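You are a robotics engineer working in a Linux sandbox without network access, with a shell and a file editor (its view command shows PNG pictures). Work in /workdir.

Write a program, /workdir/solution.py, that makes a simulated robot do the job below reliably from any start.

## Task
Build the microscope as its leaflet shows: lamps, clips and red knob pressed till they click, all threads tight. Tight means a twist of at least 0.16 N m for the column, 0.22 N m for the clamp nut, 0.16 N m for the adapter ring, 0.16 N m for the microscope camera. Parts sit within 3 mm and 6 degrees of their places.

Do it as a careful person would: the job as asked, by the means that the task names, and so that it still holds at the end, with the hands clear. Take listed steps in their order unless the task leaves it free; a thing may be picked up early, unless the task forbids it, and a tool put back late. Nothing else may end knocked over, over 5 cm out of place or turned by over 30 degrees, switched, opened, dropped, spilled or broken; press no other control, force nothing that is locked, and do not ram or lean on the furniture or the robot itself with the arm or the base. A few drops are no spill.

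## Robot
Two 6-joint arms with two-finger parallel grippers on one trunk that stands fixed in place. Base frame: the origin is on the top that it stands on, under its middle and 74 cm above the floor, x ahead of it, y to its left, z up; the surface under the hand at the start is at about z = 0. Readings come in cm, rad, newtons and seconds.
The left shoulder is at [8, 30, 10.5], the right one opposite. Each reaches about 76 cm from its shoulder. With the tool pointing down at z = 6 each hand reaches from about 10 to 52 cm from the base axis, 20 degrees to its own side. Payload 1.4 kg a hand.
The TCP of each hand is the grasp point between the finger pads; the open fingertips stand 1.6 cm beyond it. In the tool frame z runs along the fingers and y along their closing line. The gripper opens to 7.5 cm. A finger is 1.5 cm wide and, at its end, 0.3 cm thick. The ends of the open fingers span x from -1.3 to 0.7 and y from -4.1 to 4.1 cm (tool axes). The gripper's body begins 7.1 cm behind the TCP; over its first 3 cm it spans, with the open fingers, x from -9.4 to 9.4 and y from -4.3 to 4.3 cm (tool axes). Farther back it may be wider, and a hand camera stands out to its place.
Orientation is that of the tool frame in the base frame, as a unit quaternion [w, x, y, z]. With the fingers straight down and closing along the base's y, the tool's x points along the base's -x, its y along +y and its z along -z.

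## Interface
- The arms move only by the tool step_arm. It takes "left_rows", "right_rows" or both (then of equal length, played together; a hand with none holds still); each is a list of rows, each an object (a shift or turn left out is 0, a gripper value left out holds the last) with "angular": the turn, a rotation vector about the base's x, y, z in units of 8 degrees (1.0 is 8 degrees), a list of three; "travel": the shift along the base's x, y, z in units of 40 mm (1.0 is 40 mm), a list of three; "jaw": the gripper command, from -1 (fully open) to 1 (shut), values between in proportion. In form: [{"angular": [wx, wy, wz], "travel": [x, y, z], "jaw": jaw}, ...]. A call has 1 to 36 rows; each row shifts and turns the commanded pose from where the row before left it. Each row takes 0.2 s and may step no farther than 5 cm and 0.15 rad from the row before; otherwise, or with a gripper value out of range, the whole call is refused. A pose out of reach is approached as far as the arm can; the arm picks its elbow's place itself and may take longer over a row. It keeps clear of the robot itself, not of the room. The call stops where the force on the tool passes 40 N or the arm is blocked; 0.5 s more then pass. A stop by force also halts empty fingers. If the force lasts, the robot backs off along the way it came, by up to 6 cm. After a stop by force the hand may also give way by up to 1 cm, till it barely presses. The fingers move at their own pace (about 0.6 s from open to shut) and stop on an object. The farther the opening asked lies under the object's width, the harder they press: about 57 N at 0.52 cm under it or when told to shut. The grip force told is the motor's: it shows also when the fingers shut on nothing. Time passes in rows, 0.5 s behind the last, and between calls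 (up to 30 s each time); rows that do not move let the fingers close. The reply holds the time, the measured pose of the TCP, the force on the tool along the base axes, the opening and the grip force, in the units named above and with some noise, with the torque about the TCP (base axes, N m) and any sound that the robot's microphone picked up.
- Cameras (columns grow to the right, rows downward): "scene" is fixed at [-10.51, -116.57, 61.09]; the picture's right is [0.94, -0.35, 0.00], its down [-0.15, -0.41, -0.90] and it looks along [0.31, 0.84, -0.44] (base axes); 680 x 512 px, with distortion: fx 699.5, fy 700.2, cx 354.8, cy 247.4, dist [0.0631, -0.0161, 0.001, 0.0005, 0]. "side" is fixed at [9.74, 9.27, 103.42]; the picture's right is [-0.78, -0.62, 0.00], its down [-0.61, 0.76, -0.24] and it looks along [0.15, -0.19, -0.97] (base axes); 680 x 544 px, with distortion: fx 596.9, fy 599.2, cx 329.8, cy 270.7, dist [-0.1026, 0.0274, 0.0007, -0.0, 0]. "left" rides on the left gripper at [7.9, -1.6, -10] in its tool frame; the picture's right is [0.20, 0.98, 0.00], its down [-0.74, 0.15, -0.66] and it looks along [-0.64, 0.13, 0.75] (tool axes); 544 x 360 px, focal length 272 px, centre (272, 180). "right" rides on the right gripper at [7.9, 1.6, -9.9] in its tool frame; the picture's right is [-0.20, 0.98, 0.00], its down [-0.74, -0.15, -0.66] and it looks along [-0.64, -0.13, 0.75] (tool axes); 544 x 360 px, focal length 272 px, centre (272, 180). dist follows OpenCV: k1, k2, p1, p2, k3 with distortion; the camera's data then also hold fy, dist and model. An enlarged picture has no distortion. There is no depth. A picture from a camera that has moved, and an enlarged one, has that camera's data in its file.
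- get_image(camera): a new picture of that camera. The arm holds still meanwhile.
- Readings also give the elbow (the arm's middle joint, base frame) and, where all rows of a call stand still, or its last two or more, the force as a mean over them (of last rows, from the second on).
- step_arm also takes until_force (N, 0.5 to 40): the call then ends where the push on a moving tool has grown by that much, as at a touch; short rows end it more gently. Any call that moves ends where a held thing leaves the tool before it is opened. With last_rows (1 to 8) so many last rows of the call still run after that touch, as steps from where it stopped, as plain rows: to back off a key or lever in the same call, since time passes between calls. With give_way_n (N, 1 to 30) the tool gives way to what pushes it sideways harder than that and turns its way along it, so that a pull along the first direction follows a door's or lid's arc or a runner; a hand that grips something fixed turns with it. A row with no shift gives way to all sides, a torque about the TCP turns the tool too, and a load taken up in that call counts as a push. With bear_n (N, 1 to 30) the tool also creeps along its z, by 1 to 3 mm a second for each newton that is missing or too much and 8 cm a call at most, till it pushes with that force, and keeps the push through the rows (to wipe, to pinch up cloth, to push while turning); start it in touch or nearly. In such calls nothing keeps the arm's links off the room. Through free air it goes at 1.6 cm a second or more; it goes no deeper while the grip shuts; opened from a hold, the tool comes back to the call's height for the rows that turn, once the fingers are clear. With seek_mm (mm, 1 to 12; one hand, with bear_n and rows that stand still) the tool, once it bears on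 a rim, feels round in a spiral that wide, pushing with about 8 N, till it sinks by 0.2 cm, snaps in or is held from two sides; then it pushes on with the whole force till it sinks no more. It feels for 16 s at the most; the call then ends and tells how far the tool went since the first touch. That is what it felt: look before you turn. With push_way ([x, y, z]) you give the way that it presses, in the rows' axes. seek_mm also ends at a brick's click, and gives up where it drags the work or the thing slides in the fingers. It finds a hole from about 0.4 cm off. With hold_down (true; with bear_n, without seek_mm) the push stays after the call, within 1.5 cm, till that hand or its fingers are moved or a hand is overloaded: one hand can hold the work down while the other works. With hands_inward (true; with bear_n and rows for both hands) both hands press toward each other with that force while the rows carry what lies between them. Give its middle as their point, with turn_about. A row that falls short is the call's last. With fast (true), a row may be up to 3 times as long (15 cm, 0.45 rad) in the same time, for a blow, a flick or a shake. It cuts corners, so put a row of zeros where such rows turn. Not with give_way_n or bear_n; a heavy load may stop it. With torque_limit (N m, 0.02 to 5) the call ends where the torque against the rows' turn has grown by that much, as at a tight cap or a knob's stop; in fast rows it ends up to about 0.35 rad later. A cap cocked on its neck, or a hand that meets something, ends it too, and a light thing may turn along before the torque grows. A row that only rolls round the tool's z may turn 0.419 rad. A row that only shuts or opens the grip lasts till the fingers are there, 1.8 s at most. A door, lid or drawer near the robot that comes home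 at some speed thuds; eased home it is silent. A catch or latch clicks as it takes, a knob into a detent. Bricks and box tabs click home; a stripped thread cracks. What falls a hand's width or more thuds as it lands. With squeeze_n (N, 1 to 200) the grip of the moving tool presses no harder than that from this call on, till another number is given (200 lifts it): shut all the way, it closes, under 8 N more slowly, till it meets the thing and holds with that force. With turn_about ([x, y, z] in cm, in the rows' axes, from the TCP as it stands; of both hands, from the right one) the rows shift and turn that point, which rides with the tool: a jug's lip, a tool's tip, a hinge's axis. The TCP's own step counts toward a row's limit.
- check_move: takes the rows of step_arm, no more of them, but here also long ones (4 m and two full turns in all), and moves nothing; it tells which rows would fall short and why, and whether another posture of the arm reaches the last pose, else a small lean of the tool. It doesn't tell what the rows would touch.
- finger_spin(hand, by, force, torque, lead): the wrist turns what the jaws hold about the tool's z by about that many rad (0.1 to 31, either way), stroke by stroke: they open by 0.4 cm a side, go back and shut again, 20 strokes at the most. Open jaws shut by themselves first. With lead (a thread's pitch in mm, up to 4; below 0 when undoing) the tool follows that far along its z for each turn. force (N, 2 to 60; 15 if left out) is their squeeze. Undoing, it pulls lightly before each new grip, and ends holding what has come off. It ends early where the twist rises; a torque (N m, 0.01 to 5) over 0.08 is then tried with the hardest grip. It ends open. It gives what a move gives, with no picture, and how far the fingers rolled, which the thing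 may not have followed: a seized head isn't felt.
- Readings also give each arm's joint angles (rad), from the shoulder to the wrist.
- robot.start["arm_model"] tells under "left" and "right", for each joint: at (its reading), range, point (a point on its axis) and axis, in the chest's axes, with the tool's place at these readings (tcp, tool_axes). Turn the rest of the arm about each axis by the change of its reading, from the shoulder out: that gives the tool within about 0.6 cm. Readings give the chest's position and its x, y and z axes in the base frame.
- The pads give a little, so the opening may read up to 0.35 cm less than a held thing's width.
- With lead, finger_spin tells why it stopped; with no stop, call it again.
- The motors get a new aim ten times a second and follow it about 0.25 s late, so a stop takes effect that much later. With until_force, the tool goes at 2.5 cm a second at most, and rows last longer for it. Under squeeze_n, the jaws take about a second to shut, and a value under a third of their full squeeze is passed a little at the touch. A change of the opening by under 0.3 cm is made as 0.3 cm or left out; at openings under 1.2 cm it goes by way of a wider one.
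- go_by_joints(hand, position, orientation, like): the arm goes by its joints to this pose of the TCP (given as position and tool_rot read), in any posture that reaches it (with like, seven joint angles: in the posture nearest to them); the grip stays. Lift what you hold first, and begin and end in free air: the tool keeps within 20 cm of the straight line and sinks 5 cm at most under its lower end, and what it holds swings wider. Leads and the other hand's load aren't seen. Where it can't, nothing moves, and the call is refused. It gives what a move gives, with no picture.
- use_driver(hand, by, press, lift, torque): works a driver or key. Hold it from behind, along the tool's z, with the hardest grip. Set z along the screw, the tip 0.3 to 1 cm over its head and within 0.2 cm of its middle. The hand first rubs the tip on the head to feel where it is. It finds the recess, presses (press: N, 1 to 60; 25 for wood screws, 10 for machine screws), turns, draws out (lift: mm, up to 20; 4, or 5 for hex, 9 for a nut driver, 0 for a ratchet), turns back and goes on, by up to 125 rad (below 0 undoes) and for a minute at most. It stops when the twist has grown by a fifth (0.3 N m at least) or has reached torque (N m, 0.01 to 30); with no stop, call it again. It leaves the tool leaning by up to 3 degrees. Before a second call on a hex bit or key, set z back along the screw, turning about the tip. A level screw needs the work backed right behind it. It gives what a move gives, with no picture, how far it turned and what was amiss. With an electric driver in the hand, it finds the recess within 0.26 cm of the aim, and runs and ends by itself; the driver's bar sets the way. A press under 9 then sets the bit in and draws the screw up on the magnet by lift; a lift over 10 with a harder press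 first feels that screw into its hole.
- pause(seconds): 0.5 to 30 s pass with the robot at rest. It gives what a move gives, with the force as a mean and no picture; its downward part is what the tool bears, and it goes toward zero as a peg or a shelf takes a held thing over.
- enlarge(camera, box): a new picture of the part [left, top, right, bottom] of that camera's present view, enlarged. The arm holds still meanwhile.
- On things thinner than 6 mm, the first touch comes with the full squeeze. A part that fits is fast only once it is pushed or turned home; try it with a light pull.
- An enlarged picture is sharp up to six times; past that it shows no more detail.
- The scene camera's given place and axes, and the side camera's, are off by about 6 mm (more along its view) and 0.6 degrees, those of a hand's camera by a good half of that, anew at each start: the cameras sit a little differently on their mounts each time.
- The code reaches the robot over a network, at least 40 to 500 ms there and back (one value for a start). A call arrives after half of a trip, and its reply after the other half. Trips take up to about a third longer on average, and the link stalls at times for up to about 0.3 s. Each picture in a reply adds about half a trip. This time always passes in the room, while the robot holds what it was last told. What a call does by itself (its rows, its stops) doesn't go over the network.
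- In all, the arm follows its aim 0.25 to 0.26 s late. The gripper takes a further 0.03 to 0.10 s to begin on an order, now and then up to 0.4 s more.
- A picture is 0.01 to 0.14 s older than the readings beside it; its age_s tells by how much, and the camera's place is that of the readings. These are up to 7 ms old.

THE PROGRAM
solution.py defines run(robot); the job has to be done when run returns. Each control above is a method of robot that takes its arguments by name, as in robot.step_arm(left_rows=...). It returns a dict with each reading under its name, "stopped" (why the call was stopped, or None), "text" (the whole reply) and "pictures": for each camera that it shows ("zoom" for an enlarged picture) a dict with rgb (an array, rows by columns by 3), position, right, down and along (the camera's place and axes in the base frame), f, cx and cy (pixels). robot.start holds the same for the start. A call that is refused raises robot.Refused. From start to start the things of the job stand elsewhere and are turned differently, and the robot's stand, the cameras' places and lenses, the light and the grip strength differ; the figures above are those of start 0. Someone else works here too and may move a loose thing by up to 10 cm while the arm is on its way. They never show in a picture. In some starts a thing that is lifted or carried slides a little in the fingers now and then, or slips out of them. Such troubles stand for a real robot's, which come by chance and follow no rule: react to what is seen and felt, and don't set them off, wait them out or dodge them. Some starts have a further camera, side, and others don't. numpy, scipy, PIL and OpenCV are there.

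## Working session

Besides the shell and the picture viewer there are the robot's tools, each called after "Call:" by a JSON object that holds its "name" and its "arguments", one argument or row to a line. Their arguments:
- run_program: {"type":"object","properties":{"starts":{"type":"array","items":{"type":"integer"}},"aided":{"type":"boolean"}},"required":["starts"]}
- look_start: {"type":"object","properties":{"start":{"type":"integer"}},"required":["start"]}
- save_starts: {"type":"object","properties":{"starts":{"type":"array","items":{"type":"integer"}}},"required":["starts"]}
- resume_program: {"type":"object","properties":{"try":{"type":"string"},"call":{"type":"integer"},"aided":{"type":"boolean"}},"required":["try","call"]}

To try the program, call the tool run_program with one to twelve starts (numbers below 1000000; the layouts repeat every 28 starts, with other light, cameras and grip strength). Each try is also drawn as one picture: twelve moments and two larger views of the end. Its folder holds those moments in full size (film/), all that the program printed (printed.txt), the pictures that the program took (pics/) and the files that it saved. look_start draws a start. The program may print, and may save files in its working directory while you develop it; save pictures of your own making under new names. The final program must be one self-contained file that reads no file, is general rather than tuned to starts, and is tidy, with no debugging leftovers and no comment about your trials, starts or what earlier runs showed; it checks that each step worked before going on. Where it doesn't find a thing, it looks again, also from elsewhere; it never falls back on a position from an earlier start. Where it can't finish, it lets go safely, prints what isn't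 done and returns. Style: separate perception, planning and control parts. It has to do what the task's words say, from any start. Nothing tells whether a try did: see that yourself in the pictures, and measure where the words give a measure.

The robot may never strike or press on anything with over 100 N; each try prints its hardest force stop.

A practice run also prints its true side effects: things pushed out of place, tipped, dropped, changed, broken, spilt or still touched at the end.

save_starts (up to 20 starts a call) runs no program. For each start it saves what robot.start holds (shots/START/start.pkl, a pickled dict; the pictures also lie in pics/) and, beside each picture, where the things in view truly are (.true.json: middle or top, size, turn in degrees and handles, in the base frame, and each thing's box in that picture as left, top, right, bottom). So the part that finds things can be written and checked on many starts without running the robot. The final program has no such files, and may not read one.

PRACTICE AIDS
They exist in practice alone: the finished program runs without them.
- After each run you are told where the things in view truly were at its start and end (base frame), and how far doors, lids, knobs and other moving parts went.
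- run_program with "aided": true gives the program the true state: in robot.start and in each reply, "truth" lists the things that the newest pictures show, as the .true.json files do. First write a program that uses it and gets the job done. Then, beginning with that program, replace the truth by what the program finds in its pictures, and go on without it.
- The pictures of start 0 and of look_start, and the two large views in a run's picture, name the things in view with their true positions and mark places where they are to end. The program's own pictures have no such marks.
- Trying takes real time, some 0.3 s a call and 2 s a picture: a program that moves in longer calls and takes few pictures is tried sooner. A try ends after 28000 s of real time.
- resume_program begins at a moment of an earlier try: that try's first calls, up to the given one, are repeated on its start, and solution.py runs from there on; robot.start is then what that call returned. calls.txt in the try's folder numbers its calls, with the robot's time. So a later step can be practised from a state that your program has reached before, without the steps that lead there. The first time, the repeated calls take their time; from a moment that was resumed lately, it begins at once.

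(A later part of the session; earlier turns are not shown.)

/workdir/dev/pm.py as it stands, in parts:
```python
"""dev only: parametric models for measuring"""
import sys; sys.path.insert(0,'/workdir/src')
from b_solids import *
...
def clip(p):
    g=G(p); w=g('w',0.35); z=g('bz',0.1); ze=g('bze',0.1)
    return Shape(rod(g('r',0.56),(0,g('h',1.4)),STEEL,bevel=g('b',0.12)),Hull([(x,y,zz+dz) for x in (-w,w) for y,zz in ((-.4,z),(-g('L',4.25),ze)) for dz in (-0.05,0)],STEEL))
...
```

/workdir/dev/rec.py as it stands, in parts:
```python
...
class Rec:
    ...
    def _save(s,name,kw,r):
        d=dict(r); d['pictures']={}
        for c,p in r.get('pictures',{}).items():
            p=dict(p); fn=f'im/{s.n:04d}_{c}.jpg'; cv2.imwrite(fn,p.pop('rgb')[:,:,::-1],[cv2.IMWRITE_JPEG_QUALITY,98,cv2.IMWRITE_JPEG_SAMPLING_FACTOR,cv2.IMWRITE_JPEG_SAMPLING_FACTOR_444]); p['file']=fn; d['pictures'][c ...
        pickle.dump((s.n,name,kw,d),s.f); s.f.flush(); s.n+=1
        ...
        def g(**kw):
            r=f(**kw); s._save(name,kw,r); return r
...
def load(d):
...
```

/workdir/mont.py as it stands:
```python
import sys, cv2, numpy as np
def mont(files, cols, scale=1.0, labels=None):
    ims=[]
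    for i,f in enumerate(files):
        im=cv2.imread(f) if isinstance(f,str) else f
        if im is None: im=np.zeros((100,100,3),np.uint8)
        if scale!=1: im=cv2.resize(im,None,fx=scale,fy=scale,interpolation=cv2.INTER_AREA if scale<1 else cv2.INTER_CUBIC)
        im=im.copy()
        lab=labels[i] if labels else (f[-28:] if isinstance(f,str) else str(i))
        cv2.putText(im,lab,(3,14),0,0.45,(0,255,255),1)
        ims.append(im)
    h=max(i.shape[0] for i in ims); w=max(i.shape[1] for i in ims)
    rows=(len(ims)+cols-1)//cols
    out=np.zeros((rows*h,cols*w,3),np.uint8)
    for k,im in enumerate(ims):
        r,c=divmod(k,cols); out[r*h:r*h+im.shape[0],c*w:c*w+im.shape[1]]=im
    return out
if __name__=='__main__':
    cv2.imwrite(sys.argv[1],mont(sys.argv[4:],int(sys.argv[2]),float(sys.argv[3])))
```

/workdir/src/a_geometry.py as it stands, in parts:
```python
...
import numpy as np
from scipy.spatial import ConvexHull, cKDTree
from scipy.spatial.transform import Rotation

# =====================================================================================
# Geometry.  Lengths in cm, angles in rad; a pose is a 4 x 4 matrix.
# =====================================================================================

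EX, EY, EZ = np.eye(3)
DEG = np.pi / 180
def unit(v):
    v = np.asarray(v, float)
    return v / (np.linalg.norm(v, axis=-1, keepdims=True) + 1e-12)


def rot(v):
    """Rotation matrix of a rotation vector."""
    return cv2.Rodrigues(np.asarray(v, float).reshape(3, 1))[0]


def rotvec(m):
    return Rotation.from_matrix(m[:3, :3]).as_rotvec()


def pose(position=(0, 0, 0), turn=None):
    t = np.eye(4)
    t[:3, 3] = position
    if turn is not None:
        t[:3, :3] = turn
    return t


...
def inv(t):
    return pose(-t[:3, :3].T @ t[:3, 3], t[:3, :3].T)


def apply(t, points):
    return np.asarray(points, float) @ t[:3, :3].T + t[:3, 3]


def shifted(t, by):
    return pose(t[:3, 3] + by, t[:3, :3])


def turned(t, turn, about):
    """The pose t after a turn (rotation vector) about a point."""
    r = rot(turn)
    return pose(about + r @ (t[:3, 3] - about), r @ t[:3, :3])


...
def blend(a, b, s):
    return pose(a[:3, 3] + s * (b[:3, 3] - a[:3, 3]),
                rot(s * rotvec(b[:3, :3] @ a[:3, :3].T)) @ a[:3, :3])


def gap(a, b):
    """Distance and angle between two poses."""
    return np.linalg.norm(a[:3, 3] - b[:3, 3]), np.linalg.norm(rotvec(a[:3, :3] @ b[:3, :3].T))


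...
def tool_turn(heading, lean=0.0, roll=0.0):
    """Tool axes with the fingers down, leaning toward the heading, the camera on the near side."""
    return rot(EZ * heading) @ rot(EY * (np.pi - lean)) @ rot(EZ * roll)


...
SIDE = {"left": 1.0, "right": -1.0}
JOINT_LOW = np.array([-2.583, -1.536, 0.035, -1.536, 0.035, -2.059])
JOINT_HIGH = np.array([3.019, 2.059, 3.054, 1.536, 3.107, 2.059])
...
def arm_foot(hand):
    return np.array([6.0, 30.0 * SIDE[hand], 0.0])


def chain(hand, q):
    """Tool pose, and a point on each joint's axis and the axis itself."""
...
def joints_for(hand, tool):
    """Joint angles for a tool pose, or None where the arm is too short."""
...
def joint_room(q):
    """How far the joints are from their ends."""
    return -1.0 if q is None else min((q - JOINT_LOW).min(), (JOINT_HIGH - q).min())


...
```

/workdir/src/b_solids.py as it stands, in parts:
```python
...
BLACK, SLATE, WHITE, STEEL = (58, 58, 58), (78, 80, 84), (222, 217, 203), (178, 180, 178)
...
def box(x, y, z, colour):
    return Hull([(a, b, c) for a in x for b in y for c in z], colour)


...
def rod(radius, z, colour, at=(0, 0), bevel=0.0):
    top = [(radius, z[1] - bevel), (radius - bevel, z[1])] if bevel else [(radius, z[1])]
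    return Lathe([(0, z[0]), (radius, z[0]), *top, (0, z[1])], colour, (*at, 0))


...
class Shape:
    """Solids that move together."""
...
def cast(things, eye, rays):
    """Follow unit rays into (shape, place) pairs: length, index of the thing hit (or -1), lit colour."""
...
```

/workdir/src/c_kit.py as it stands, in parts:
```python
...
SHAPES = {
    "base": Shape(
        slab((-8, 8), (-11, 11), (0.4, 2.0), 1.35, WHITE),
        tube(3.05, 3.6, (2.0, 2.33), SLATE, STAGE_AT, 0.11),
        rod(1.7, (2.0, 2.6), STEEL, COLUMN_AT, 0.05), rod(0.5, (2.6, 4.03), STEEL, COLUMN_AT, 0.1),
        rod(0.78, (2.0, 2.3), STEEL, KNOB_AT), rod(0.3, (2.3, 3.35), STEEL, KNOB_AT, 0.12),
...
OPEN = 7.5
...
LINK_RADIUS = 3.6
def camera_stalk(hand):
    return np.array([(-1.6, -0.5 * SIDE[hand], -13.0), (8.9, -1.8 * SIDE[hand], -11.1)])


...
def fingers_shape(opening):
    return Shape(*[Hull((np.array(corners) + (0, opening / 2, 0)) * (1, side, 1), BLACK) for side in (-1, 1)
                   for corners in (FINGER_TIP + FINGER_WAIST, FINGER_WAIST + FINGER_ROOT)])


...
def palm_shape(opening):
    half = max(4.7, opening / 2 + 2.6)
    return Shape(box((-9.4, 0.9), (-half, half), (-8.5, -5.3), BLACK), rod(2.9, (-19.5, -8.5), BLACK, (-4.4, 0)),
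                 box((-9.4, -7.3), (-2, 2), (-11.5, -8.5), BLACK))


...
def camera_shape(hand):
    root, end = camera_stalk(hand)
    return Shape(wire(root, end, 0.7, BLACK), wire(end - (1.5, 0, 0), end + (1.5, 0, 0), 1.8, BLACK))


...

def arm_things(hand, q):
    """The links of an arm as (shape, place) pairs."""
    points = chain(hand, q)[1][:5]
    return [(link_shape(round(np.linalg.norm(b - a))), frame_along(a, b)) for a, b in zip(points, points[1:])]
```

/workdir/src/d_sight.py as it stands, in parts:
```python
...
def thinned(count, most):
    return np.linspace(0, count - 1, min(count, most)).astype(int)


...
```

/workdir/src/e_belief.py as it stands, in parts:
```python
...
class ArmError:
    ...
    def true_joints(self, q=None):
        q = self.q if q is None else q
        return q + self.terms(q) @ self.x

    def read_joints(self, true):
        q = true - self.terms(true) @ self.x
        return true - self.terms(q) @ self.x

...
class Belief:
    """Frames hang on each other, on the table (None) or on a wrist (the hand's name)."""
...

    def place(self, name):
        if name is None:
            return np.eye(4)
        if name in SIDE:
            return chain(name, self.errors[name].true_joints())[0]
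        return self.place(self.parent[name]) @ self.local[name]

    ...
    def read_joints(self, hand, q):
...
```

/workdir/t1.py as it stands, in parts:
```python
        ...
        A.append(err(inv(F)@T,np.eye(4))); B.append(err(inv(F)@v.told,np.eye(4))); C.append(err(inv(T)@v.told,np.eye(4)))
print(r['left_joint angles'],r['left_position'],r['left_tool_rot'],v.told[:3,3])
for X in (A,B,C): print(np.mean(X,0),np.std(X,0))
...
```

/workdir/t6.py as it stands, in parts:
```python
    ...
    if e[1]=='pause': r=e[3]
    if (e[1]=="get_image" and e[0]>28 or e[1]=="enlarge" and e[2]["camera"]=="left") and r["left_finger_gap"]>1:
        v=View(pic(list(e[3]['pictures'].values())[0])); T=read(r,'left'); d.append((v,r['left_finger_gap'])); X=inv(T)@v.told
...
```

View /workdir/v/a.png

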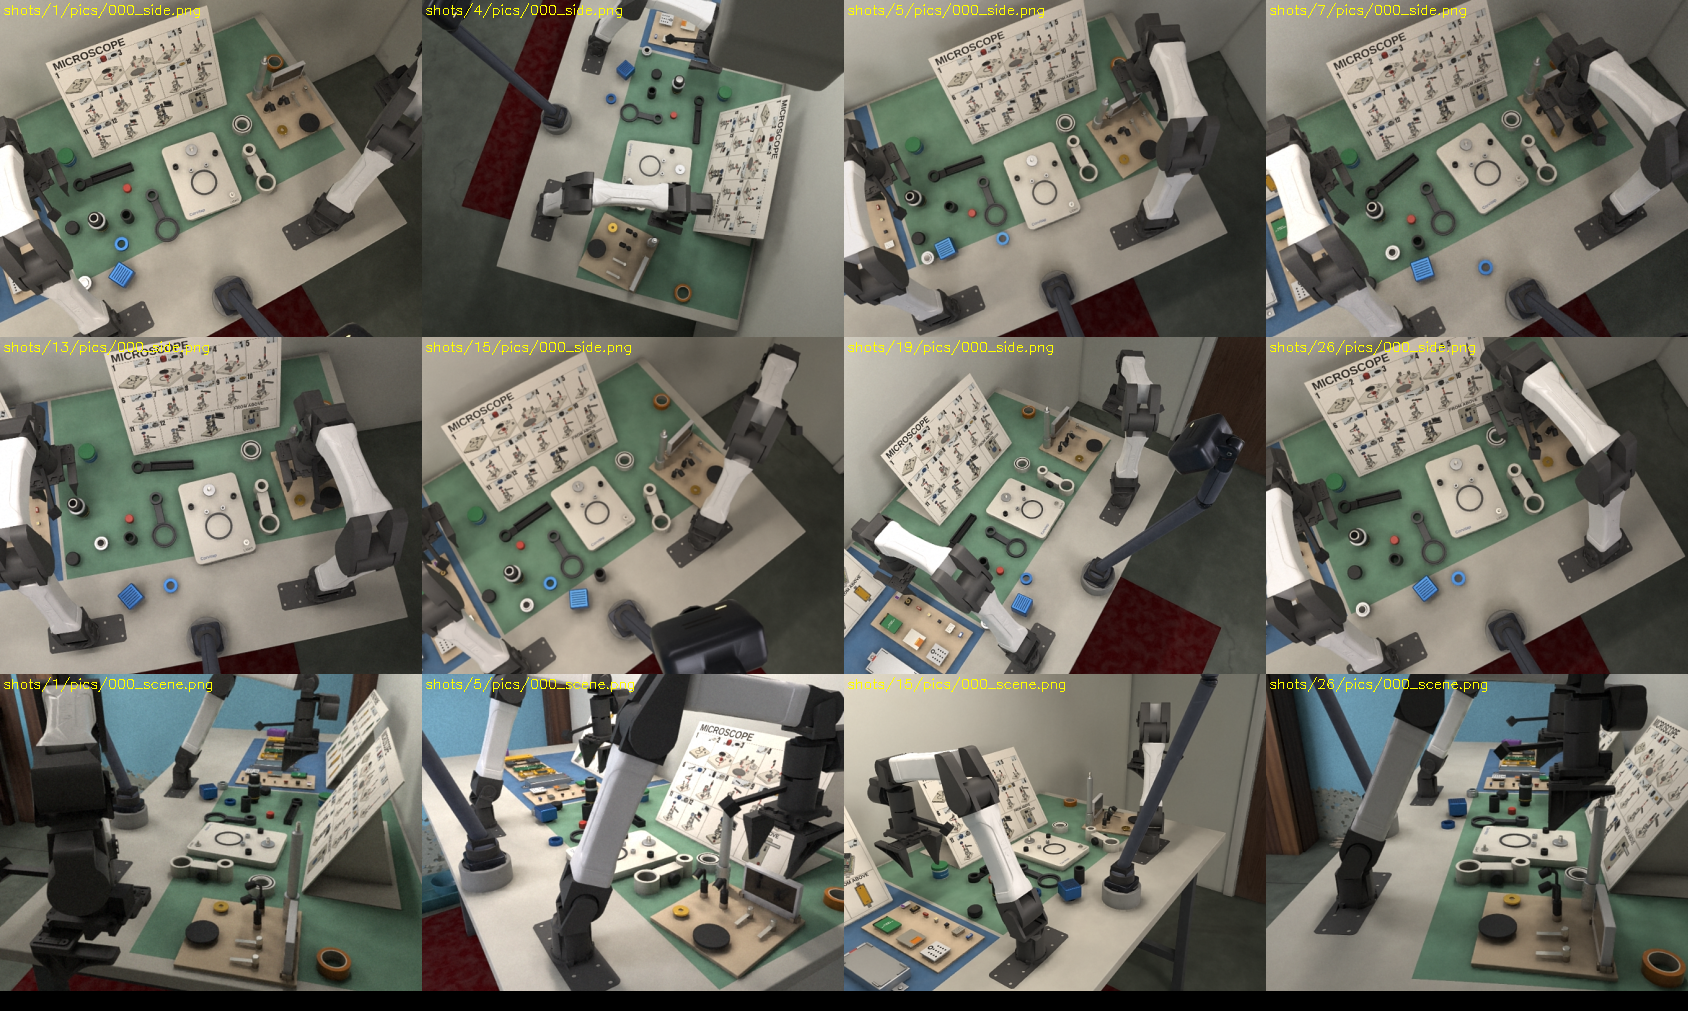

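```bash
cd /workdir; python - <<'E'
s=open('src/a_geometry.py').read()
s=s.replace("from scipy.spatial import ConvexHull","from scipy.sparse.csgraph import dijkstra\nfrom scipy.spatial import ConvexHull")
open('src/a_geometry.py','w').write(s)
s=open('src/c_kit.py').read()
s=s.replace('''

# =====================================================================================
# The robot's own''','''

def kind(name):
    return name.rstrip(" 12")


def shape_of(name):
    return SHAPES[kind(name)]


# =====================================================================================
# The robot's own''').replace("}\n\n\n\ndef kind","}\n\n\ndef kind")
open('src/c_kit.py','w').write(s)
s=open('src/e_belief.py').read()
s=s.replace('''    def place(self, name):''','''    def names(self):
        return [name for name in self.local if kind(name) in SHAPES]

    def carrier(self, name):
        """The hand that a frame hangs on, or None."""
        while name is not None and name not in SIDE:
            name = self.parent[name]
        return name

    def held(self, hand):
        return [name for name in self.names() if self.carrier(name) == hand]

    def things(self, leave_out=()):
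        return [(shape_of(name), self.place(name)) for name in self.names() if name not in leave_out]

    def hand_things(self, hand, tool=None, opening=None):
        tool = self.place(hand + " fingers") if tool is None else tool
        opening = round(self.opening[hand] if opening is None else opening, 1)
        return [(fingers_shape(opening), tool), (palm_shape(opening), tool)]

    def arm_things(self, hand):
        return [*self.hand_things(hand), (camera_shape(hand), self.place(hand)),
                *link_things(hand, self.errors[hand].true_joints())]

    def place(self, name):''')
open('src/e_belief.py','w').write(s)
s=open('src/c_kit.py').read().replace("def arm_things(hand, q):","def link_things(hand, q):")
open('src/c_kit.py','w').write(s)
E
cat > src/g_plan.py <<'E'
from e_belief import *

# =====================================================================================
# Planning, part 1: clearance, paths and viewpoints.  Joints and poses are the true ones.
# =====================================================================================

OTHER = {"left": "right", "right": "left"}
JOINT_LEVER = np.array([42.0, 42.0, 34.0, 22.0, 18.0, 10.0])
JOINT_MARGIN = 0.05


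class Trouble(Exception):
    """A step that did not come off."""


@lru_cache(1)
def keep_out():
    """Points that fence off the robot's mast, the leaflets at the back and the bench to the left."""
    up, along = np.mgrid[0:30:0.9, -34:60:0.9].reshape(2, -1)
    leaflets = np.c_[np.where(along < 34, 50.0, 47.0) + 0.6 * up, along, up][(along < 15) | (along > 34)]
    bench = np.c_[np.mgrid[13:60:0.9, 37:62:0.9].reshape(2, -1).T]
    mast = Shape(rod(5.0, (0, 8), BLACK), rod(2.8, (8, 60), BLACK)).skin(0.9)
    return np.vstack([leaflets, np.c_[bench, np.full(len(bench), 3.5)], mast])


class Body:
    """Balls that stand for a hand and what it holds, bunched for a quick first test."""

    def __init__(self, points, radii):
        self.points, self.radii = points, np.broadcast_to(radii, len(points))
        self.bunch = np.unique(np.floor(points / 4), axis=0, return_inverse=True)[1].ravel()
        members = [self.bunch == i for i in range(self.bunch.max() + 1)]
        self.middles = np.array([points[m].mean(0) for m in members])
        self.reaches = np.array([(np.linalg.norm(points[m] - middle, axis=1) + self.radii[m]).max()
                                 for m, middle in zip(members, self.middles)])

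    def holding(self, shape, place):
        skin = apply(place, shape.skin(0.5))
        return Body(np.vstack([self.points, skin]), np.r_[self.radii, np.full(len(skin), 0.05)])


@lru_cache(64)
def hand_body(hand, opening):
    fingers = fingers_shape(opening)
    tips, roots = fingers.skin(0.4), fingers.skin(0.9)
    groups = [(tips[tips[:, 2] > -1.0], 0.03), (roots[roots[:, 2] <= -1.0], 0.15),
              (palm_shape(opening).skin(1.3), 0.3), (camera_shape(hand).skin(1.0), 0.2)]
    return Body(np.vstack([p for p, _ in groups]), np.concatenate([np.full(len(p), r) for p, r in groups]))


def segment_distance(points, a, b):
    s = np.clip((points - a) @ (b - a) / ((b - a) @ (b - a)), 0, 1)
    return np.linalg.norm(points - a - s[:, None] * (b - a), axis=1)


class Room:
    """All that one arm has to keep clear of."""

    def __init__(self, belief, hand, leave_out=(), extra=(), other_arm=True):
        self.belief, self.hand = belief, hand
        things = belief.things([*leave_out, *belief.held(hand)])
        points = [keep_out(), *[apply(place, shape.skin(0.3 if shape.reach < 11 else 0.4)) for shape, place in things],
                  *[apply(place, shape.skin(0.9)) for shape, place in extra]]
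        if other_arm:
            points += [apply(place, shape.skin(0.9)) for shape, place in belief.arm_things(OTHER[hand])]
        self.tree = cKDTree(np.vstack(points), balanced_tree=False, compact_nodes=False)

    def body(self, opening=None):
        """The hand as it is now, with what it holds."""
        belief = self.belief
        body = hand_body(self.hand, round(belief.opening[self.hand] if opening is None else opening, 1))
        for name in belief.held(self.hand):
            body = body.holding(shape_of(name), inv(belief.place(self.hand)) @ belief.place(name))
        return body

    def reach(self, tool, margin=JOINT_MARGIN):
        """Joints for a tool pose, or None where the arm doesn't get there with some joint travel to spare."""
        q = joints_for(self.hand, tool)
        if joint_room(q) < 0 or joint_room(self.belief.errors[self.hand].read_joints(q)) < margin:
            return None
        return q

    def clearance(self, q, body, limit=3.0, floor=0.0):
        tool, joints, _ = chain(self.hand, q)
        middles = apply(tool, body.middles)
        near = self.tree.query(middles, distance_upper_bound=limit + body.reaches.max())[0] < limit + body.reaches
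        own = np.minimum(segment_distance(middles, joints[0], joints[1]) - 4.6,
                         segment_distance(middles, joints[1], joints[2]) - 3.8) - 0.6 * body.reaches
        some = (near | (middles[:, 2] < floor + limit + body.reaches))[body.bunch]
        points, radii = apply(tool, body.points[some]), body.radii[some]
        links = np.vstack([np.linspace(joints[1], joints[2], 8)[2:], np.linspace(joints[2], joints[3], 9)[1:], joints[4]])
        lens = apply(tool, camera_stalk(self.hand)[1:])
        return min(limit, own.min(), segment_distance(lens, joints[2], joints[3])[0] - 4.6,
                   (self.tree.query(points, distance_upper_bound=limit + 0.3)[0] - radii).min(initial=limit),
                   (points[:, 2] - radii).min(initial=limit + floor) - floor,
                   self.tree.query(links, distance_upper_bound=limit + LINK_RADIUS)[0].min() - LINK_RADIUS)

    def sweep(self, a, b, body):
        """How far any point of the hand goes, about, between two postures."""
        corners = body.middles[thinned(len(body.middles), 12)]
        tracks = np.array([apply(chain(self.hand, q)[0], corners) for q in np.linspace(a, b, 3)])
        return np.linalg.norm(np.diff(tracks, axis=0), axis=2).sum(0).max() * 1.1 + 1e-3

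    def path(self, start, goal, body):
        """Postures from start to goal between which the arm can go straight by its joints."""
        ends = [(q, self.clearance(q, body) - 0.15) for q in (start, goal)]
        random = np.random.default_rng(0)
        for wanted, count in ((2.2, 50), (1.8, 150), (1.0, 400)):
            def spare(q):
                need = min(wanted, *[c + 0.1 * np.linalg.norm((q - end) * JOINT_LEVER) for end, c in ends])
                return self.clearance(q, body, wanted + 2.5) - need

            def passable(a, b):
                length, s = self.sweep(a, b, body), 0.0
                while s < 1:
                    room = spare(a + s * (b - a))
                    if room < 0:
                        return False
                    s += (room + 0.25 * wanted) / length
                return True

            if passable(start, goal):
                return [start, goal]
            nodes = [start, goal] + [q for q in self.waypoints(start, goal, count, random) if spare(q) > 0.2]
            lengths = np.linalg.norm((np.array(nodes)[:, None] - nodes) * JOINT_LEVER, axis=2) ** 1.15 + 2
            checked = set()
            for _ in range(2 * count):
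                before = dijkstra(lengths, indices=1, return_predecessors=True)[1]
                route = [0]
                while route[-1] != 1 and route[-1] >= 0:
                    route.append(before[route[-1]])
                if route[-1] < 0:
                    break
                for i, j in zip(route, route[1:]):
                    if (i, j) not in checked and not passable(nodes[i], nodes[j]):
                        lengths[i, j] = lengths[j, i] = 0
                        break
                    checked.add((i, j))
                else:
                    return [nodes[i] for i in route]
        raise Trouble(f"no free path for the {self.hand} arm")

    def waypoints(self, start, goal, count, random):
        """Postures to route through: the ends raised or drawn back, and random ones round the direct way."""
        found = []
        for q in (start, goal):
            tool = chain(self.hand, q)[0]
            found += [self.reach(shifted(tool, far * way)) for far in (2.5, 6) for way in (EZ, -tool[:3, 2])]
        for _ in range(count):
            s, wide = np.clip(random.uniform(-0.3, 1.3), 0, 1), random.uniform(0.1, 1)
            q = start + s * (goal - start) + wide * random.normal((0, -0.25, -0.1, -0.1, 0, 0), (0.2, 0.3, 0.3, 0.3, 0.25, 0.3))
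            found.append(np.clip(q, JOINT_LOW + 0.12, JOINT_HIGH - 0.12))
        return [q for q in found if q is not None and knuckle_out(self.hand, q) > 7]


def knuckle_out(hand, q):
    _, joints, axes = chain(hand, q)
    return (joints[4] - joints[0]) @ np.cross(axes[1], EZ)


def effort(a, b):
    return np.linalg.norm((a - b) * JOINT_LEVER)


def share_seen(eye, points, things):
    """The part of some points that no thing hides from an eye."""
    depth = np.linalg.norm(points - eye, axis=1)
    return (cast(things, eye, (points - eye) / depth[:, None])[0] > depth - 0.3).mean()


def viewpoint(room, points, distance, dislike, things=(), columns=(0.0,), tried=()):
    """A posture from which the hand's camera sees some points; dislike rates directions from them to the eye."""
    belief, hand, target = room.belief, room.hand, np.mean(points, axis=0)
    now, mount, body = belief.errors[hand].true_joints(), belief.local[hand + " eye"], room.body()
    options = []
    for heading in np.arange(0, 360, 15) * DEG:
        for lean in np.arange(-50, 71, 10) * DEG:
            turn = tool_turn(heading, lean)
            for column in columns:
                ray = unit((column, -0.3, 1))
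                way = -turn @ mount[:3, :3] @ ray
                rating = dislike(way) + sum(3 * max(0, way @ old - 0.8) / 0.2 for old in tried)
                for far in (1, 1.2, 1.5, 1.9) if rating < 9 else ():
                    q = joints_for(hand, pose(target - turn @ apply(mount, ray * far * distance), turn))
                    if joint_room(q) > 0.12:
                        options.append((rating + 2 * (far - 1) + abs(column) / 2 + effort(q, now) / 60, q))
    best, least = None, np.inf
    for cost, q in sorted(options, key=lambda option: option[0]):
        if cost >= least:
            break
        if knuckle_out(hand, q) > 8 and room.clearance(q, body) > 2.0:
            cost += 4 * (1 - share_seen(apply(chain(hand, q)[0], mount[:3, 3]), np.array(points), things))
            if cost < least:
                best, least = q, cost
    if best is None:
        raise Trouble(f"no viewpoint for the {hand} camera")
    return best
E
cat > src/i_control.py <<'E'
from g_plan import *

# =====================================================================================
# Control: the arms' moves.  Poses are true ones and are turned into readings here.
# =====================================================================================


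def row(a, b):
    return {"travel": ((b[:3, 3] - a[:3, 3]) / 4).tolist(),
            "angular": (rotvec(b[:3, :3] @ a[:3, :3].T) / (8 * DEG)).tolist()}


class Arm:
    def __init__(self, robot, belief, hand):
        self.robot, self.belief, self.hand, self.error = robot, belief, hand, belief.errors[hand]
        self.reply = None
        self.read(robot.start)

    def read(self, reply):
        if self.hand + "_joint angles" in reply:
            self.reply = reply
            self.belief.read_joints(self.hand, np.delete(reply[self.hand + "_joint angles"], 2))
            self.belief.opening[self.hand] = float(np.clip(reply[self.hand + "_finger_gap"], 0, OPEN))
        return reply

    @property
    def joints(self):
        return self.error.true_joints()

    @property
    def tool(self):
        return self.belief.place(self.hand)

    def as_read(self, q):
        return chain(self.hand, self.error.read_joints(q))[0]

    def send(self, rows, **options):
        for first in range(0, len(rows), 36):
            reply = self.read(self.robot.step_arm(**{self.hand + "_rows": rows[first:first + 36]}, **options))
            if reply["stopped"]:
                break
        return reply

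    def follow(self, path, room, body):
        """Go along a path of postures, slowly where there is little room."""
        poses, pace = [chain(self.hand, self.error.q)[0]], 0.8
        for a, b in zip(path, path[1:]):
            length, s = room.sweep(a, b, body), 0.0
            turn = sum(gap(*[chain(self.hand, a + t * (b - a))[0] for t in ts])[1] for ts in ((0, 0.5), (0.5, 1)))
            while s < 1:
                clear = room.clearance(a + s * (b - a), body, 4.0)
                pace = np.clip(min(pace + 1.0, 0.7 + 0.9 * clear, 1.0 + 0.6 * (1 - s) * length), 0.8, 4.0)
                s = min(1.0, s + min(pace / length, 0.12 / (turn + 1e-6)))
                poses.append(self.as_read(a + s * (b - a)))
        return self.send(rows_through(poses))

    def go(self, goal, room=None):
        """Go to a posture by a free path."""
        room = room or Room(self.belief, self.hand)
        body = room.body()
        reply = self.follow(room.path(self.joints, goal, body), room, body)
        if reply["stopped"]:
            raise Trouble(f"the {self.hand} arm was stopped on its way: {reply['stopped']}")

    def line(self, *tools, step=1.0, **options):
        """Go straight through some tool poses."""
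        poses = [chain(self.hand, self.error.q)[0]]
        for tool in tools:
            q = joints_for(self.hand, tool)
            if q is None:
                raise Trouble(f"out of the {self.hand} arm's reach")
            poses.append(self.as_read(q))
        return self.send(rows_through(poses, step, 0.08 * step), **options)


def rows_through(poses, step=4.8, turn=0.145):
    rows = []
    for a, b in zip(poses, poses[1:]):
        distance, angle = gap(a, b)
        count = int(max(distance / step, angle / min(turn, 0.145))) + 1
        rows += [row(a, blend(a, b, 1 / count)) for _ in range(count)]
    return rows
E
cat > solution.py <<'E'
import sys, time
sys.path.insert(0,'/workdir/dev'); sys.path.insert(0,'/workdir/src')
from rec import Rec
from i_control import *
UNSEEN=[(Shape(box((11,50),(-55,36),(0,9.7),BLACK),box((31,49),(-43,-22),(9,21),BLACK)),np.eye(4))]
def steep(way): return 4*(1-way[2])
def run(robot):
    robot=Rec(robot); b=Belief(); arms={h:Arm(robot,b,h) for h in SIDE}
    for h,a in arms.items():
        T=a.tool; out=T[:3,3]-arm_foot(h); hd=np.arctan2(out[1],out[0]); ax=rot(EZ*hd)@EY
        up=lambda z,l: turned(shifted(T,EZ*(z-T[2,3])),-ax*l*DEG,T[:3,3]+EZ*(z-T[2,3]))
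        a.line(up(T[2,3]+2.5,3),up(18,13),*([up(25.5,29)] if h=='right' else []),step=1.5)
    for h,targets in (('left',[(33,-9),(38,12),(20,8),(22,26),(30,-8)]),('right',[(33,-13),(30,-27),(31,-42),(36,-12)])):
        a=arms[h]
        for i,t in enumerate(targets):
            t0=time.process_time(); room=Room(b,h,extra=UNSEEN)
            q=viewpoint(room,[(*t,0)],30,steep if i<len(targets)-1 else lambda w:4*abs(w[2]-.6)); t1=time.process_time()
            a.go(q,room); robot.get_image(camera=h)
            print(h,t,np.round(a.tool[:3,3]),'%.1f %.1f'%(t1-t0,time.process_time()-t1),a.reply['time'],np.round(gap(a.tool,chain(h,q)[0]),2))
        if h=='left': a.go(joints_for(h,pose((26,30,18),tool_turn(0,15*DEG))),Room(b,h,extra=UNSEEN))
E
cat > dev/fake.py <<'E'
"""dev only: a robot that just goes where it is told"""
import sys,pickle; sys.path.insert(0,'/workdir/src')
from a_geometry import *
class Fake:
    class Refused(Exception): pass
    def __init__(s,n):
        s.start=pickle.load(open(f'/workdir/shots/{n}/start.pkl','rb')); s.t=0; s.g={h:7.5 for h in SIDE}
        s.T={h:chain(h,np.delete(s.start[h+'_joint angles'],2))[0] for h in SIDE}
    def rep(s):
        r=dict(s.start,time=s.t,stopped=None,pictures={})
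        for h in SIDE:
            q=joints_for(h,s.T[h]); r[h+'_joint angles']=np.insert(q,2,0); r[h+'_finger_gap']=s.g[h]
            if joint_room(q)<0: print('LIMIT',h,q)
        return r
    def step_arm(s,**kw):
        for h in SIDE:
            for w in kw.get(h+'_rows',[]):
                t=np.array(w.get('travel',[0,0,0]))*4; a=np.array(w.get('angular',[0,0,0]))*8*DEG
                assert np.linalg.norm(t)<=5 and np.linalg.norm(a)<=.15
                s.T[h]=pose(s.T[h][:3,3]+t,rot(a)@s.T[h][:3,:3]); s.t+=.2
                if 'jaw' in w: s.g[h]=3.75*(1-w['jaw'])
        s.t+=.6; return s.rep()
    def get_image(s,camera): return dict(pictures={camera:s.start['pictures'][camera]})
E
mkdir -p /tmp/f && cd /tmp/f && python -c "
import sys; sys.path[:0]=['/workdir','/workdir/dev']
import solution,fake
for n in (0,1): solution.run(fake.Fake(n))"
```

```text
left (33, -9) [36. -2. 16.] 0.8 0.0 7.400000000000003 [0. 0.]
left (38, 12) [39. 14. 18.] 0.0 0.0 9.4 [0. 0.]
left (20, 8) [21. 10. 18.] 0.1 0.0 11.399999999999995 [0. 0.]Traceback (most recent call last):
  File "<string>", line 4, in <module>
    for n in (0,1): solution.run(fake.Fake(n))
                    ~~~~~~~~~~~~^^^^^^^^^^^^^^
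  File "/workdir/solution.py", line 17, in run
    q=viewpoint(room,[(*t,0)],30,steep if i<len(targets)-1 else lambda w:4*abs(w[2]-.6)); t1=time.process_time()
  File "/workdir/src/g_plan.py", line 196, in viewpoint
    raise Trouble(f"no viewpoint for the {hand} camera")
g_plan.Trouble: no viewpoint for the left camera
```

```bash
cd /tmp/f && cat > t.py <<'E'
import sys; sys.path[:0]=['/workdir','/workdir/dev']
from solution import *; import fake
np.set_printoptions(suppress=True,precision=2,linewidth=200)
r=fake.Fake(0); b=Belief(); arms={h:Arm(r,b,h) for h in SIDE}; room=Room(b,'left',extra=UNSEEN); m=b.local['left eye']; body=room.body(); print(len(body.points),len(body.middles))
for hd in range(0,360,30):
  for lean in range(-50,71,20):
    t=tool_turn(hd*DEG,lean*DEG); q=joints_for('left',pose(np.array((22,26,0))-t@apply(m,unit((0,-.3,1))*30),t))
    if joint_room(q)>-.1: print(hd,lean,q,round(joint_room(q),2),round(knuckle_out('left',q)),round(room.clearance(q,body),1))
t0=time.time(); [room.clearance(arms['left'].joints,body) for _ in range(100)]; print(time.time()-t0)
E
python t.py
```

```text
1058 65
0 10 [ 0.44 -0.62  2.08  1.53  1.65  0.44] 0.01 11 3.0
30 10 [ 0.58 -0.51  2.03  1.55  1.73  1.1 ] -0.01 14 3.0
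60 -10 [-0.04 -0.24  1.87  1.61  1.42  1.  ] -0.07 20 3.0
60 10 [ 0.59 -0.38  1.96  1.57  1.74  1.64] -0.04 17 3.0
90 -10 [-0.12 -0.37  1.95  1.58  1.4   1.45] -0.04 17 3.0
90 10 [ 0.52 -0.25  1.88  1.61  1.72  2.1 ] -0.07 19 3.0
120 -10 [-0.12 -0.51  2.03  1.55  1.41  1.98] -0.02 14 3.0
210 -10 [ 0.55 -0.58  2.06  1.58  1.72 -2.08] -0.04 12 3.0
240 -10 [ 0.63 -0.44  1.99  1.6   1.74 -1.47] -0.07 15 3.0
270 -10 [ 0.59 -0.3   1.91  1.63  1.72 -0.98] -0.09 18 3.0
270 10 [-0.11 -0.43  1.99  1.61  1.4  -1.68] -0.07 15 3.0
300 10 [-0.04 -0.56  2.05  1.57  1.42 -1.08] -0.04 12 2.4
330 10 [ 0.18 -0.65  2.09  1.54  1.51 -0.34] -0.0 11 1.2
0.07381415367126465
```

```bash
cd /workdir; sed -i 's/things=(), columns=(0.0,), tried=()/things=(), tried=()/; s/for column in columns:/for column in (0, -0.55, 0.55):/; s/for far in (1, 1.2, 1.5, 1.9) if rating < 9 else ():/for far in (0.85, 1, 1.2, 1.5, 1.9) if rating < 9 else ():/; s/rating + 2 \* (far - 1) + abs(column) \/ 2/rating + 2 * abs(far - 1) + abs(column)/' src/g_plan.py; cd /tmp/f && python -c "
import sys; sys.path[:0]=['/workdir','/workdir/dev']
import solution,fake
for n in (0,1): solution.run(fake.Fake(n))"
```

```text
left (33, -9) [36. -2. 16.] 0.9 0.0 7.400000000000003 [0. 0.]
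left (38, 12) [39. 14. 18.] 0.2 0.0 9.4 [0. 0.]
left (20, 8) [21. 10. 18.] 0.2 0.0 11.399999999999995 [0. 0.]
left (22, 26) [21. 24. 13.] 0.2 0.0 13.19999999999999 [0. 0.]
left (30, -8) [24.  8. 16.] 0.2 0.1 17.99999999999998 [0. 0.]
right (33, -13) [ 31. -13.  18.] 0.2 0.1 26.399999999999956 [0. 0.]
right (30, -27) [ 25. -25.  17.] 0.2 0.0 28.199999999999953 [0. 0.]
right (31, -42) [ 30. -44.  18.] 0.2 0.2 39.60000000000003 [0. 0.]
right (36, -12) [ 23. -23.  17.] 0.2 0.2 47.00000000000013 [0. 0.]
left (33, -9) [36. -2. 16.] 0.2 0.0 7.800000000000003 [0. 0.]
left (38, 12) [39. 14. 18.] 0.2 0.0 9.799999999999999 [0. 0.]
left (20, 8) [21. 10. 18.] 0.2 0.0 11.799999999999994 [0. 0.]
left (22, 26) [21. 24. 13.] 0.2 0.0 13.599999999999989 [0. 0.]
left (30, -8) [24.  8. 16.] 0.2 0.1 18.399999999999977 [0. 0.]
right (33, -13) [ 31. -13.  18.] 0.2 0.1 27.79999999999995 [0. 0.]
right (30, -27) [ 25. -25.  17.] 0.2 0.0 29.599999999999948 [0. 0.]
right (31, -42) [ 30. -44.  18.] 0.2 0.2 41.00000000000005 [0. 0.]
right (36, -12) [ 23. -23.  17.] 0.2 0.2 48.40000000000015 [0. 0.]
```

Call:
{"name": "run_program", "arguments": {
  "starts": [0,19,26]
}}

```text
start 0: the program ran to its end; ended at 51 s after 22 calls; force stops 0; side effects: none; picture: runs/010_start0/film.png
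truly, at the start (base frame, cm): microscope base middle [37.6, -6.6, 2.0], turned -84.0 degrees; stage plate middle [25.7, -41.9, 1.8], turned -75.0 degrees; collar middle [12.3, 4.8, 0.6], turned -98.0 degrees; lamp bracket middle [28.3, 8.7, 1.0], turned -92.0 degrees; ring light middle [44.2, -21.2, 1.1], turned -75.0 degrees; spacer tube middle [22.8, 17.0, 2.3], turned -99.0 degrees; focus arm middle [30.8, -21.0, 2.0], turned -89.0 degrees; screen bracket middle [45.6, 17.5, 0.9], turned -104.0 degrees; brass washer middle [25.2, -33.6, 1.7], turned -75.0 degrees; zoom lens middle [34.6, 21.3, 4.8], turned -89.0 degrees; small monitor middle [40.9, -39.0, 4.4], turned -75.0 degrees; stage clip middle [34.0, -40.3, 1.9], turned -75.0 degrees; spot lamp middle [31.1, -31.0, 4.4], turned -75.0 degrees; stage clip middle [35.1, -44.7, 1.9], turned -75.0 degrees; spot lamp middle [32.3, -35.6, 4.4], turned -75.0 degrees; dimmer knob middle [32.1, 15.3, 0.9], turned -65.0 degrees
truly, at the end (base frame, cm): microscope base middle [37.6, -6.6, 2.0], turned -84.0 degrees; stage plate middle [25.7, -41.9, 1.8], turned -75.0 degrees; collar middle [12.3, 4.8, 0.6], turned -98.0 degrees; lamp bracket middle [28.3, 8.7, 1.0], turned -92.0 degrees; ring light middle [44.2, -21.2, 1.1], turned -75.0 degrees; spacer tube middle [22.8, 17.0, 2.3], turned -99.0 degrees; focus arm middle [30.8, -21.0, 2.0], turned -89.0 degrees; screen bracket middle [45.6, 17.5, 0.9], turned -104.0 degrees; brass washer middle [25.2, -33.6, 1.7], turned -75.0 degrees; zoom lens middle [34.6, 21.3, 4.8], turned -89.0 degrees; small monitor middle [40.9, -39.0, 4.4], turned -75.0 degrees; stage clip middle [34.0, -40.3, 1.9], turned -75.0 degrees; spot lamp middle [31.1, -31.0, 4.4], turned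 -75.0 degrees; stage clip middle [35.1, -44.7, 1.9], turned -75.0 degrees; spot lamp middle [32.3, -35.6, 4.4], turned -75.0 degrees; dimmer knob middle [32.1, 15.3, 0.9], turned -65.0 degrees
left (33, -9) [36. -1. 16.] 0.9 0.0 8.4 [0.22 0.02]
left (38, 12) [39. 14. 18.] 0.2 0.0 10.7 [0.4  0.01]
left (20, 8) [21. 10. 18.] 0.2 0.0 12.9 [0.33 0.  ]
left (22, 26) [21. 24. 13.] 0.2 0.0 15.1 [0.25 0.01]
left (30, -8) [24.  8. 17.] 0.2 0.1 20.1 [0.32 0.01]
right (33, -13) [ 31. -13.  18.] 0.2 0.1 29.0 [0.35 0.01]
right (30, -27) [ 25. -25.  17.] 0.2 0.0 31.1 [0.11 0.01]
right (31, -42) [ 30. -44.  18.] 0.2 0.2 42.9 [0.2 0. ]
right (36, -12) [ 23. -23.  17.] 0.2 0.2 50.8 [0.17 0.01]

start 19: the program ran to its end; ended at 58 s after 22 calls; force stops 0; side effects: none; picture: runs/010_start19/film.png
truly, at the start (base frame, cm): microscope base middle [31.8, -10.8, 2.0], turned -88.0 degrees; stage plate middle [24.2, -46.3, 1.8], turned -93.0 degrees; collar middle [18.6, 10.4, 0.6], turned -113.0 degrees; lamp bracket middle [31.0, 2.8, 1.0], turned -92.0 degrees; ring light middle [42.5, -25.6, 1.1], turned -91.0 degrees; spacer tube middle [31.7, 13.4, 2.3], turned -106.0 degrees; focus arm middle [28.6, -25.0, 2.0], turned -95.0 degrees; screen bracket middle [44.9, 8.7, 0.9], turned -89.0 degrees; brass washer middle [26.2, -38.2, 1.7], turned -93.0 degrees; zoom lens middle [40.3, 21.6, 4.8], turned -107.0 degrees; small monitor middle [39.6, -48.0, 4.4], turned -93.0 degrees; stage clip middle [32.6, -47.2, 1.9], turned -93.0 degrees; spot lamp middle [32.6, -37.5, 4.4], turned -93.0 degrees; stage clip middle [32.4, -51.7, 1.9], turned -93.0 degrees; spot lamp middle [32.4, -42.2, 4.4], turned -93.0 degrees; dimmer knob middle [26.7, 12.3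, 0.9], turned -77.0 degrees
truly, at the end (base frame, cm): microscope base middle [31.8, -10.8, 2.0], turned -88.0 degrees; stage plate middle [24.2, -46.3, 1.8], turned -93.0 degrees; collar middle [18.6, 10.4, 0.6], turned -113.0 degrees; lamp bracket middle [31.0, 2.8, 1.0], turned -92.0 degrees; ring light middle [42.5, -25.6, 1.1], turned -91.0 degrees; spacer tube middle [31.7, 13.4, 2.3], turned -106.0 degrees; focus arm middle [28.6, -25.0, 2.0], turned -95.0 degrees; screen bracket middle [44.9, 8.7, 0.9], turned -89.0 degrees; brass washer middle [26.2, -38.2, 1.7], turned -93.0 degrees; zoom lens middle [40.3, 21.6, 4.8], turned -107.0 degrees; small monitor middle [39.6, -48.0, 4.4], turned -93.0 degrees; stage clip middle [32.6, -47.2, 1.9], turned -93.0 degrees; spot lamp middle [32.6, -37.5, 4.4], turned -93.0 degrees; stage clip middle [32.4, -51.7, 1.9], turned -93.0 degrees; spot lamp middle [32.4, -42.2, 4.4], turned -93.0 degrees; dimmer knob middle [26.7, 12.3, 0.9], turned -77.0 degrees
left (33, -9) [36. -2. 17.] 0.9 0.0 9.0 [0.69 0.02]
left (38, 12) [39. 14. 17.] 0.2 0.0 12.0 [0.34 0.02]
left (20, 8) [21. 10. 18.] 0.2 0.0 14.9 [0.21 0.01]
left (22, 26) [21. 24. 13.] 0.2 0.0 17.8 [0.18 0.01]
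left (30, -8) [24.  9. 17.] 0.2 0.1 23.3 [0.42 0.02]
right (33, -13) [ 31. -13.  18.] 0.2 0.1 33.4 [0.43 0.02]
right (30, -27) [ 25. -25.  17.] 0.2 0.0 36.1 [0.51 0.01]
right (31, -42) [ 30. -44.  18.] 0.2 0.2 48.9 [0.38 0.01]
right (36, -12) [ 23. -23.  17.] 0.2 0.2 57.3 [0.19 0.01]

start 26: the program ran to its end; ended at 52 s after 22 calls; force stops 0; side effects: none; picture: runs/010_start26/film.png
truly, at the start (base frame, cm): microscope base middle [36.4, -7.0, 2.0], turned -95.0 degrees; stage plate middle [31.7, -38.5, 1.8], turned -93.0 degrees; collar middle [16.6, 4.9, 0.6], turned -75.0 degrees; lamp bracket middle [29.7, 7.7, 1.0], turned -90.0 degrees; ring light middle [46.4, -21.2, 1.1], turned -95.0 degrees; spacer tube middle [27.7, 17.1, 2.3], turned -73.0 degrees; focus arm middle [29.7, -21.0, 2.0], turned -86.0 degrees; screen bracket middle [45.3, 17.4, 0.9], turned -103.0 degrees; brass washer middle [33.7, -30.4, 1.7], turned -93.0 degrees; zoom lens middle [36.4, 22.9, 4.8], turned -96.0 degrees; small monitor middle [47.0, -40.3, 4.4], turned -93.0 degrees; stage clip middle [40.0, -39.4, 1.9], turned -93.0 degrees; spot lamp middle [40.1, -29.7, 4.4], turned -93.0 degrees; stage clip middle [39.7, -43.9, 1.9], turned -93.0 degrees; spot lamp middle [39.8, -34.4, 4.4], turned -93.0 degrees; dimmer knob middle [32.7, 15.6, 0.9], turned -115.0 degrees
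truly, at the end (base frame, cm): microscope base middle [36.4, -7.0, 2.0], turned -95.0 degrees; stage plate middle [31.7, -38.5, 1.8], turned -93.0 degrees; collar middle [16.6, 4.9, 0.6], turned -75.0 degrees; lamp bracket middle [29.7, 7.7, 1.0], turned -90.0 degrees; ring light middle [46.4, -21.2, 1.1], turned -95.0 degrees; spacer tube middle [27.7, 17.1, 2.3], turned -73.0 degrees; focus arm middle [29.7, -21.0, 2.0], turned -86.0 degrees; screen bracket middle [45.3, 17.4, 0.9], turned -103.0 degrees; brass washer middle [33.7, -30.4, 1.7], turned -93.0 degrees; zoom lens middle [36.4, 22.9, 4.8], turned -96.0 degrees; small monitor middle [47.0, -40.3, 4.4], turned -93.0 degrees; stage clip middle [40.0, -39.4, 1.9], turned -93.0 degrees; spot lamp middle [40.1, -29.7, 4.4], turned -93.0 degrees; stage clip middle [39.7, -43.9, 1.9], turned -93.0 degrees; spot lamp middle [39.8, -34.4, 4.4], turned -93.0 degrees; dimmer knob middle [32.7, 15.6, 0.9], turned -115.0 degrees
left (33, -9) [36. -1. 16.] 0.9 0.0 8.8 [0.49 0.02]
left (38, 12) [39. 14. 17.] 0.2 0.0 10.9 [0.55 0.02]
left (20, 8) [21. 10. 18.] 0.2 0.0 13.3 [0.31 0.  ]
left (22, 26) [21. 23. 13.] 0.2 0.0 15.4 [0.33 0.01]
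left (30, -8) [24.  9. 16.] 0.2 0.1 20.7 [0.54 0.01]
right (33, -13) [ 31. -13.  18.] 0.2 0.1 29.7 [0.46 0.02]
right (30, -27) [ 25. -25.  17.] 0.2 0.0 31.8 [0.48 0.02]
right (31, -42) [ 30. -44.  18.] 0.2 0.2 43.8 [0.26 0.01]
right (36, -12) [ 23. -23.  17.] 0.2 0.2 51.7 [0.25 0.01]
```

```bash
cd /workdir; python mont.py v/a.png 3 1 $(ls runs/010_start19/im/*.jpg | tail -9)
```

```text
(no output)
```

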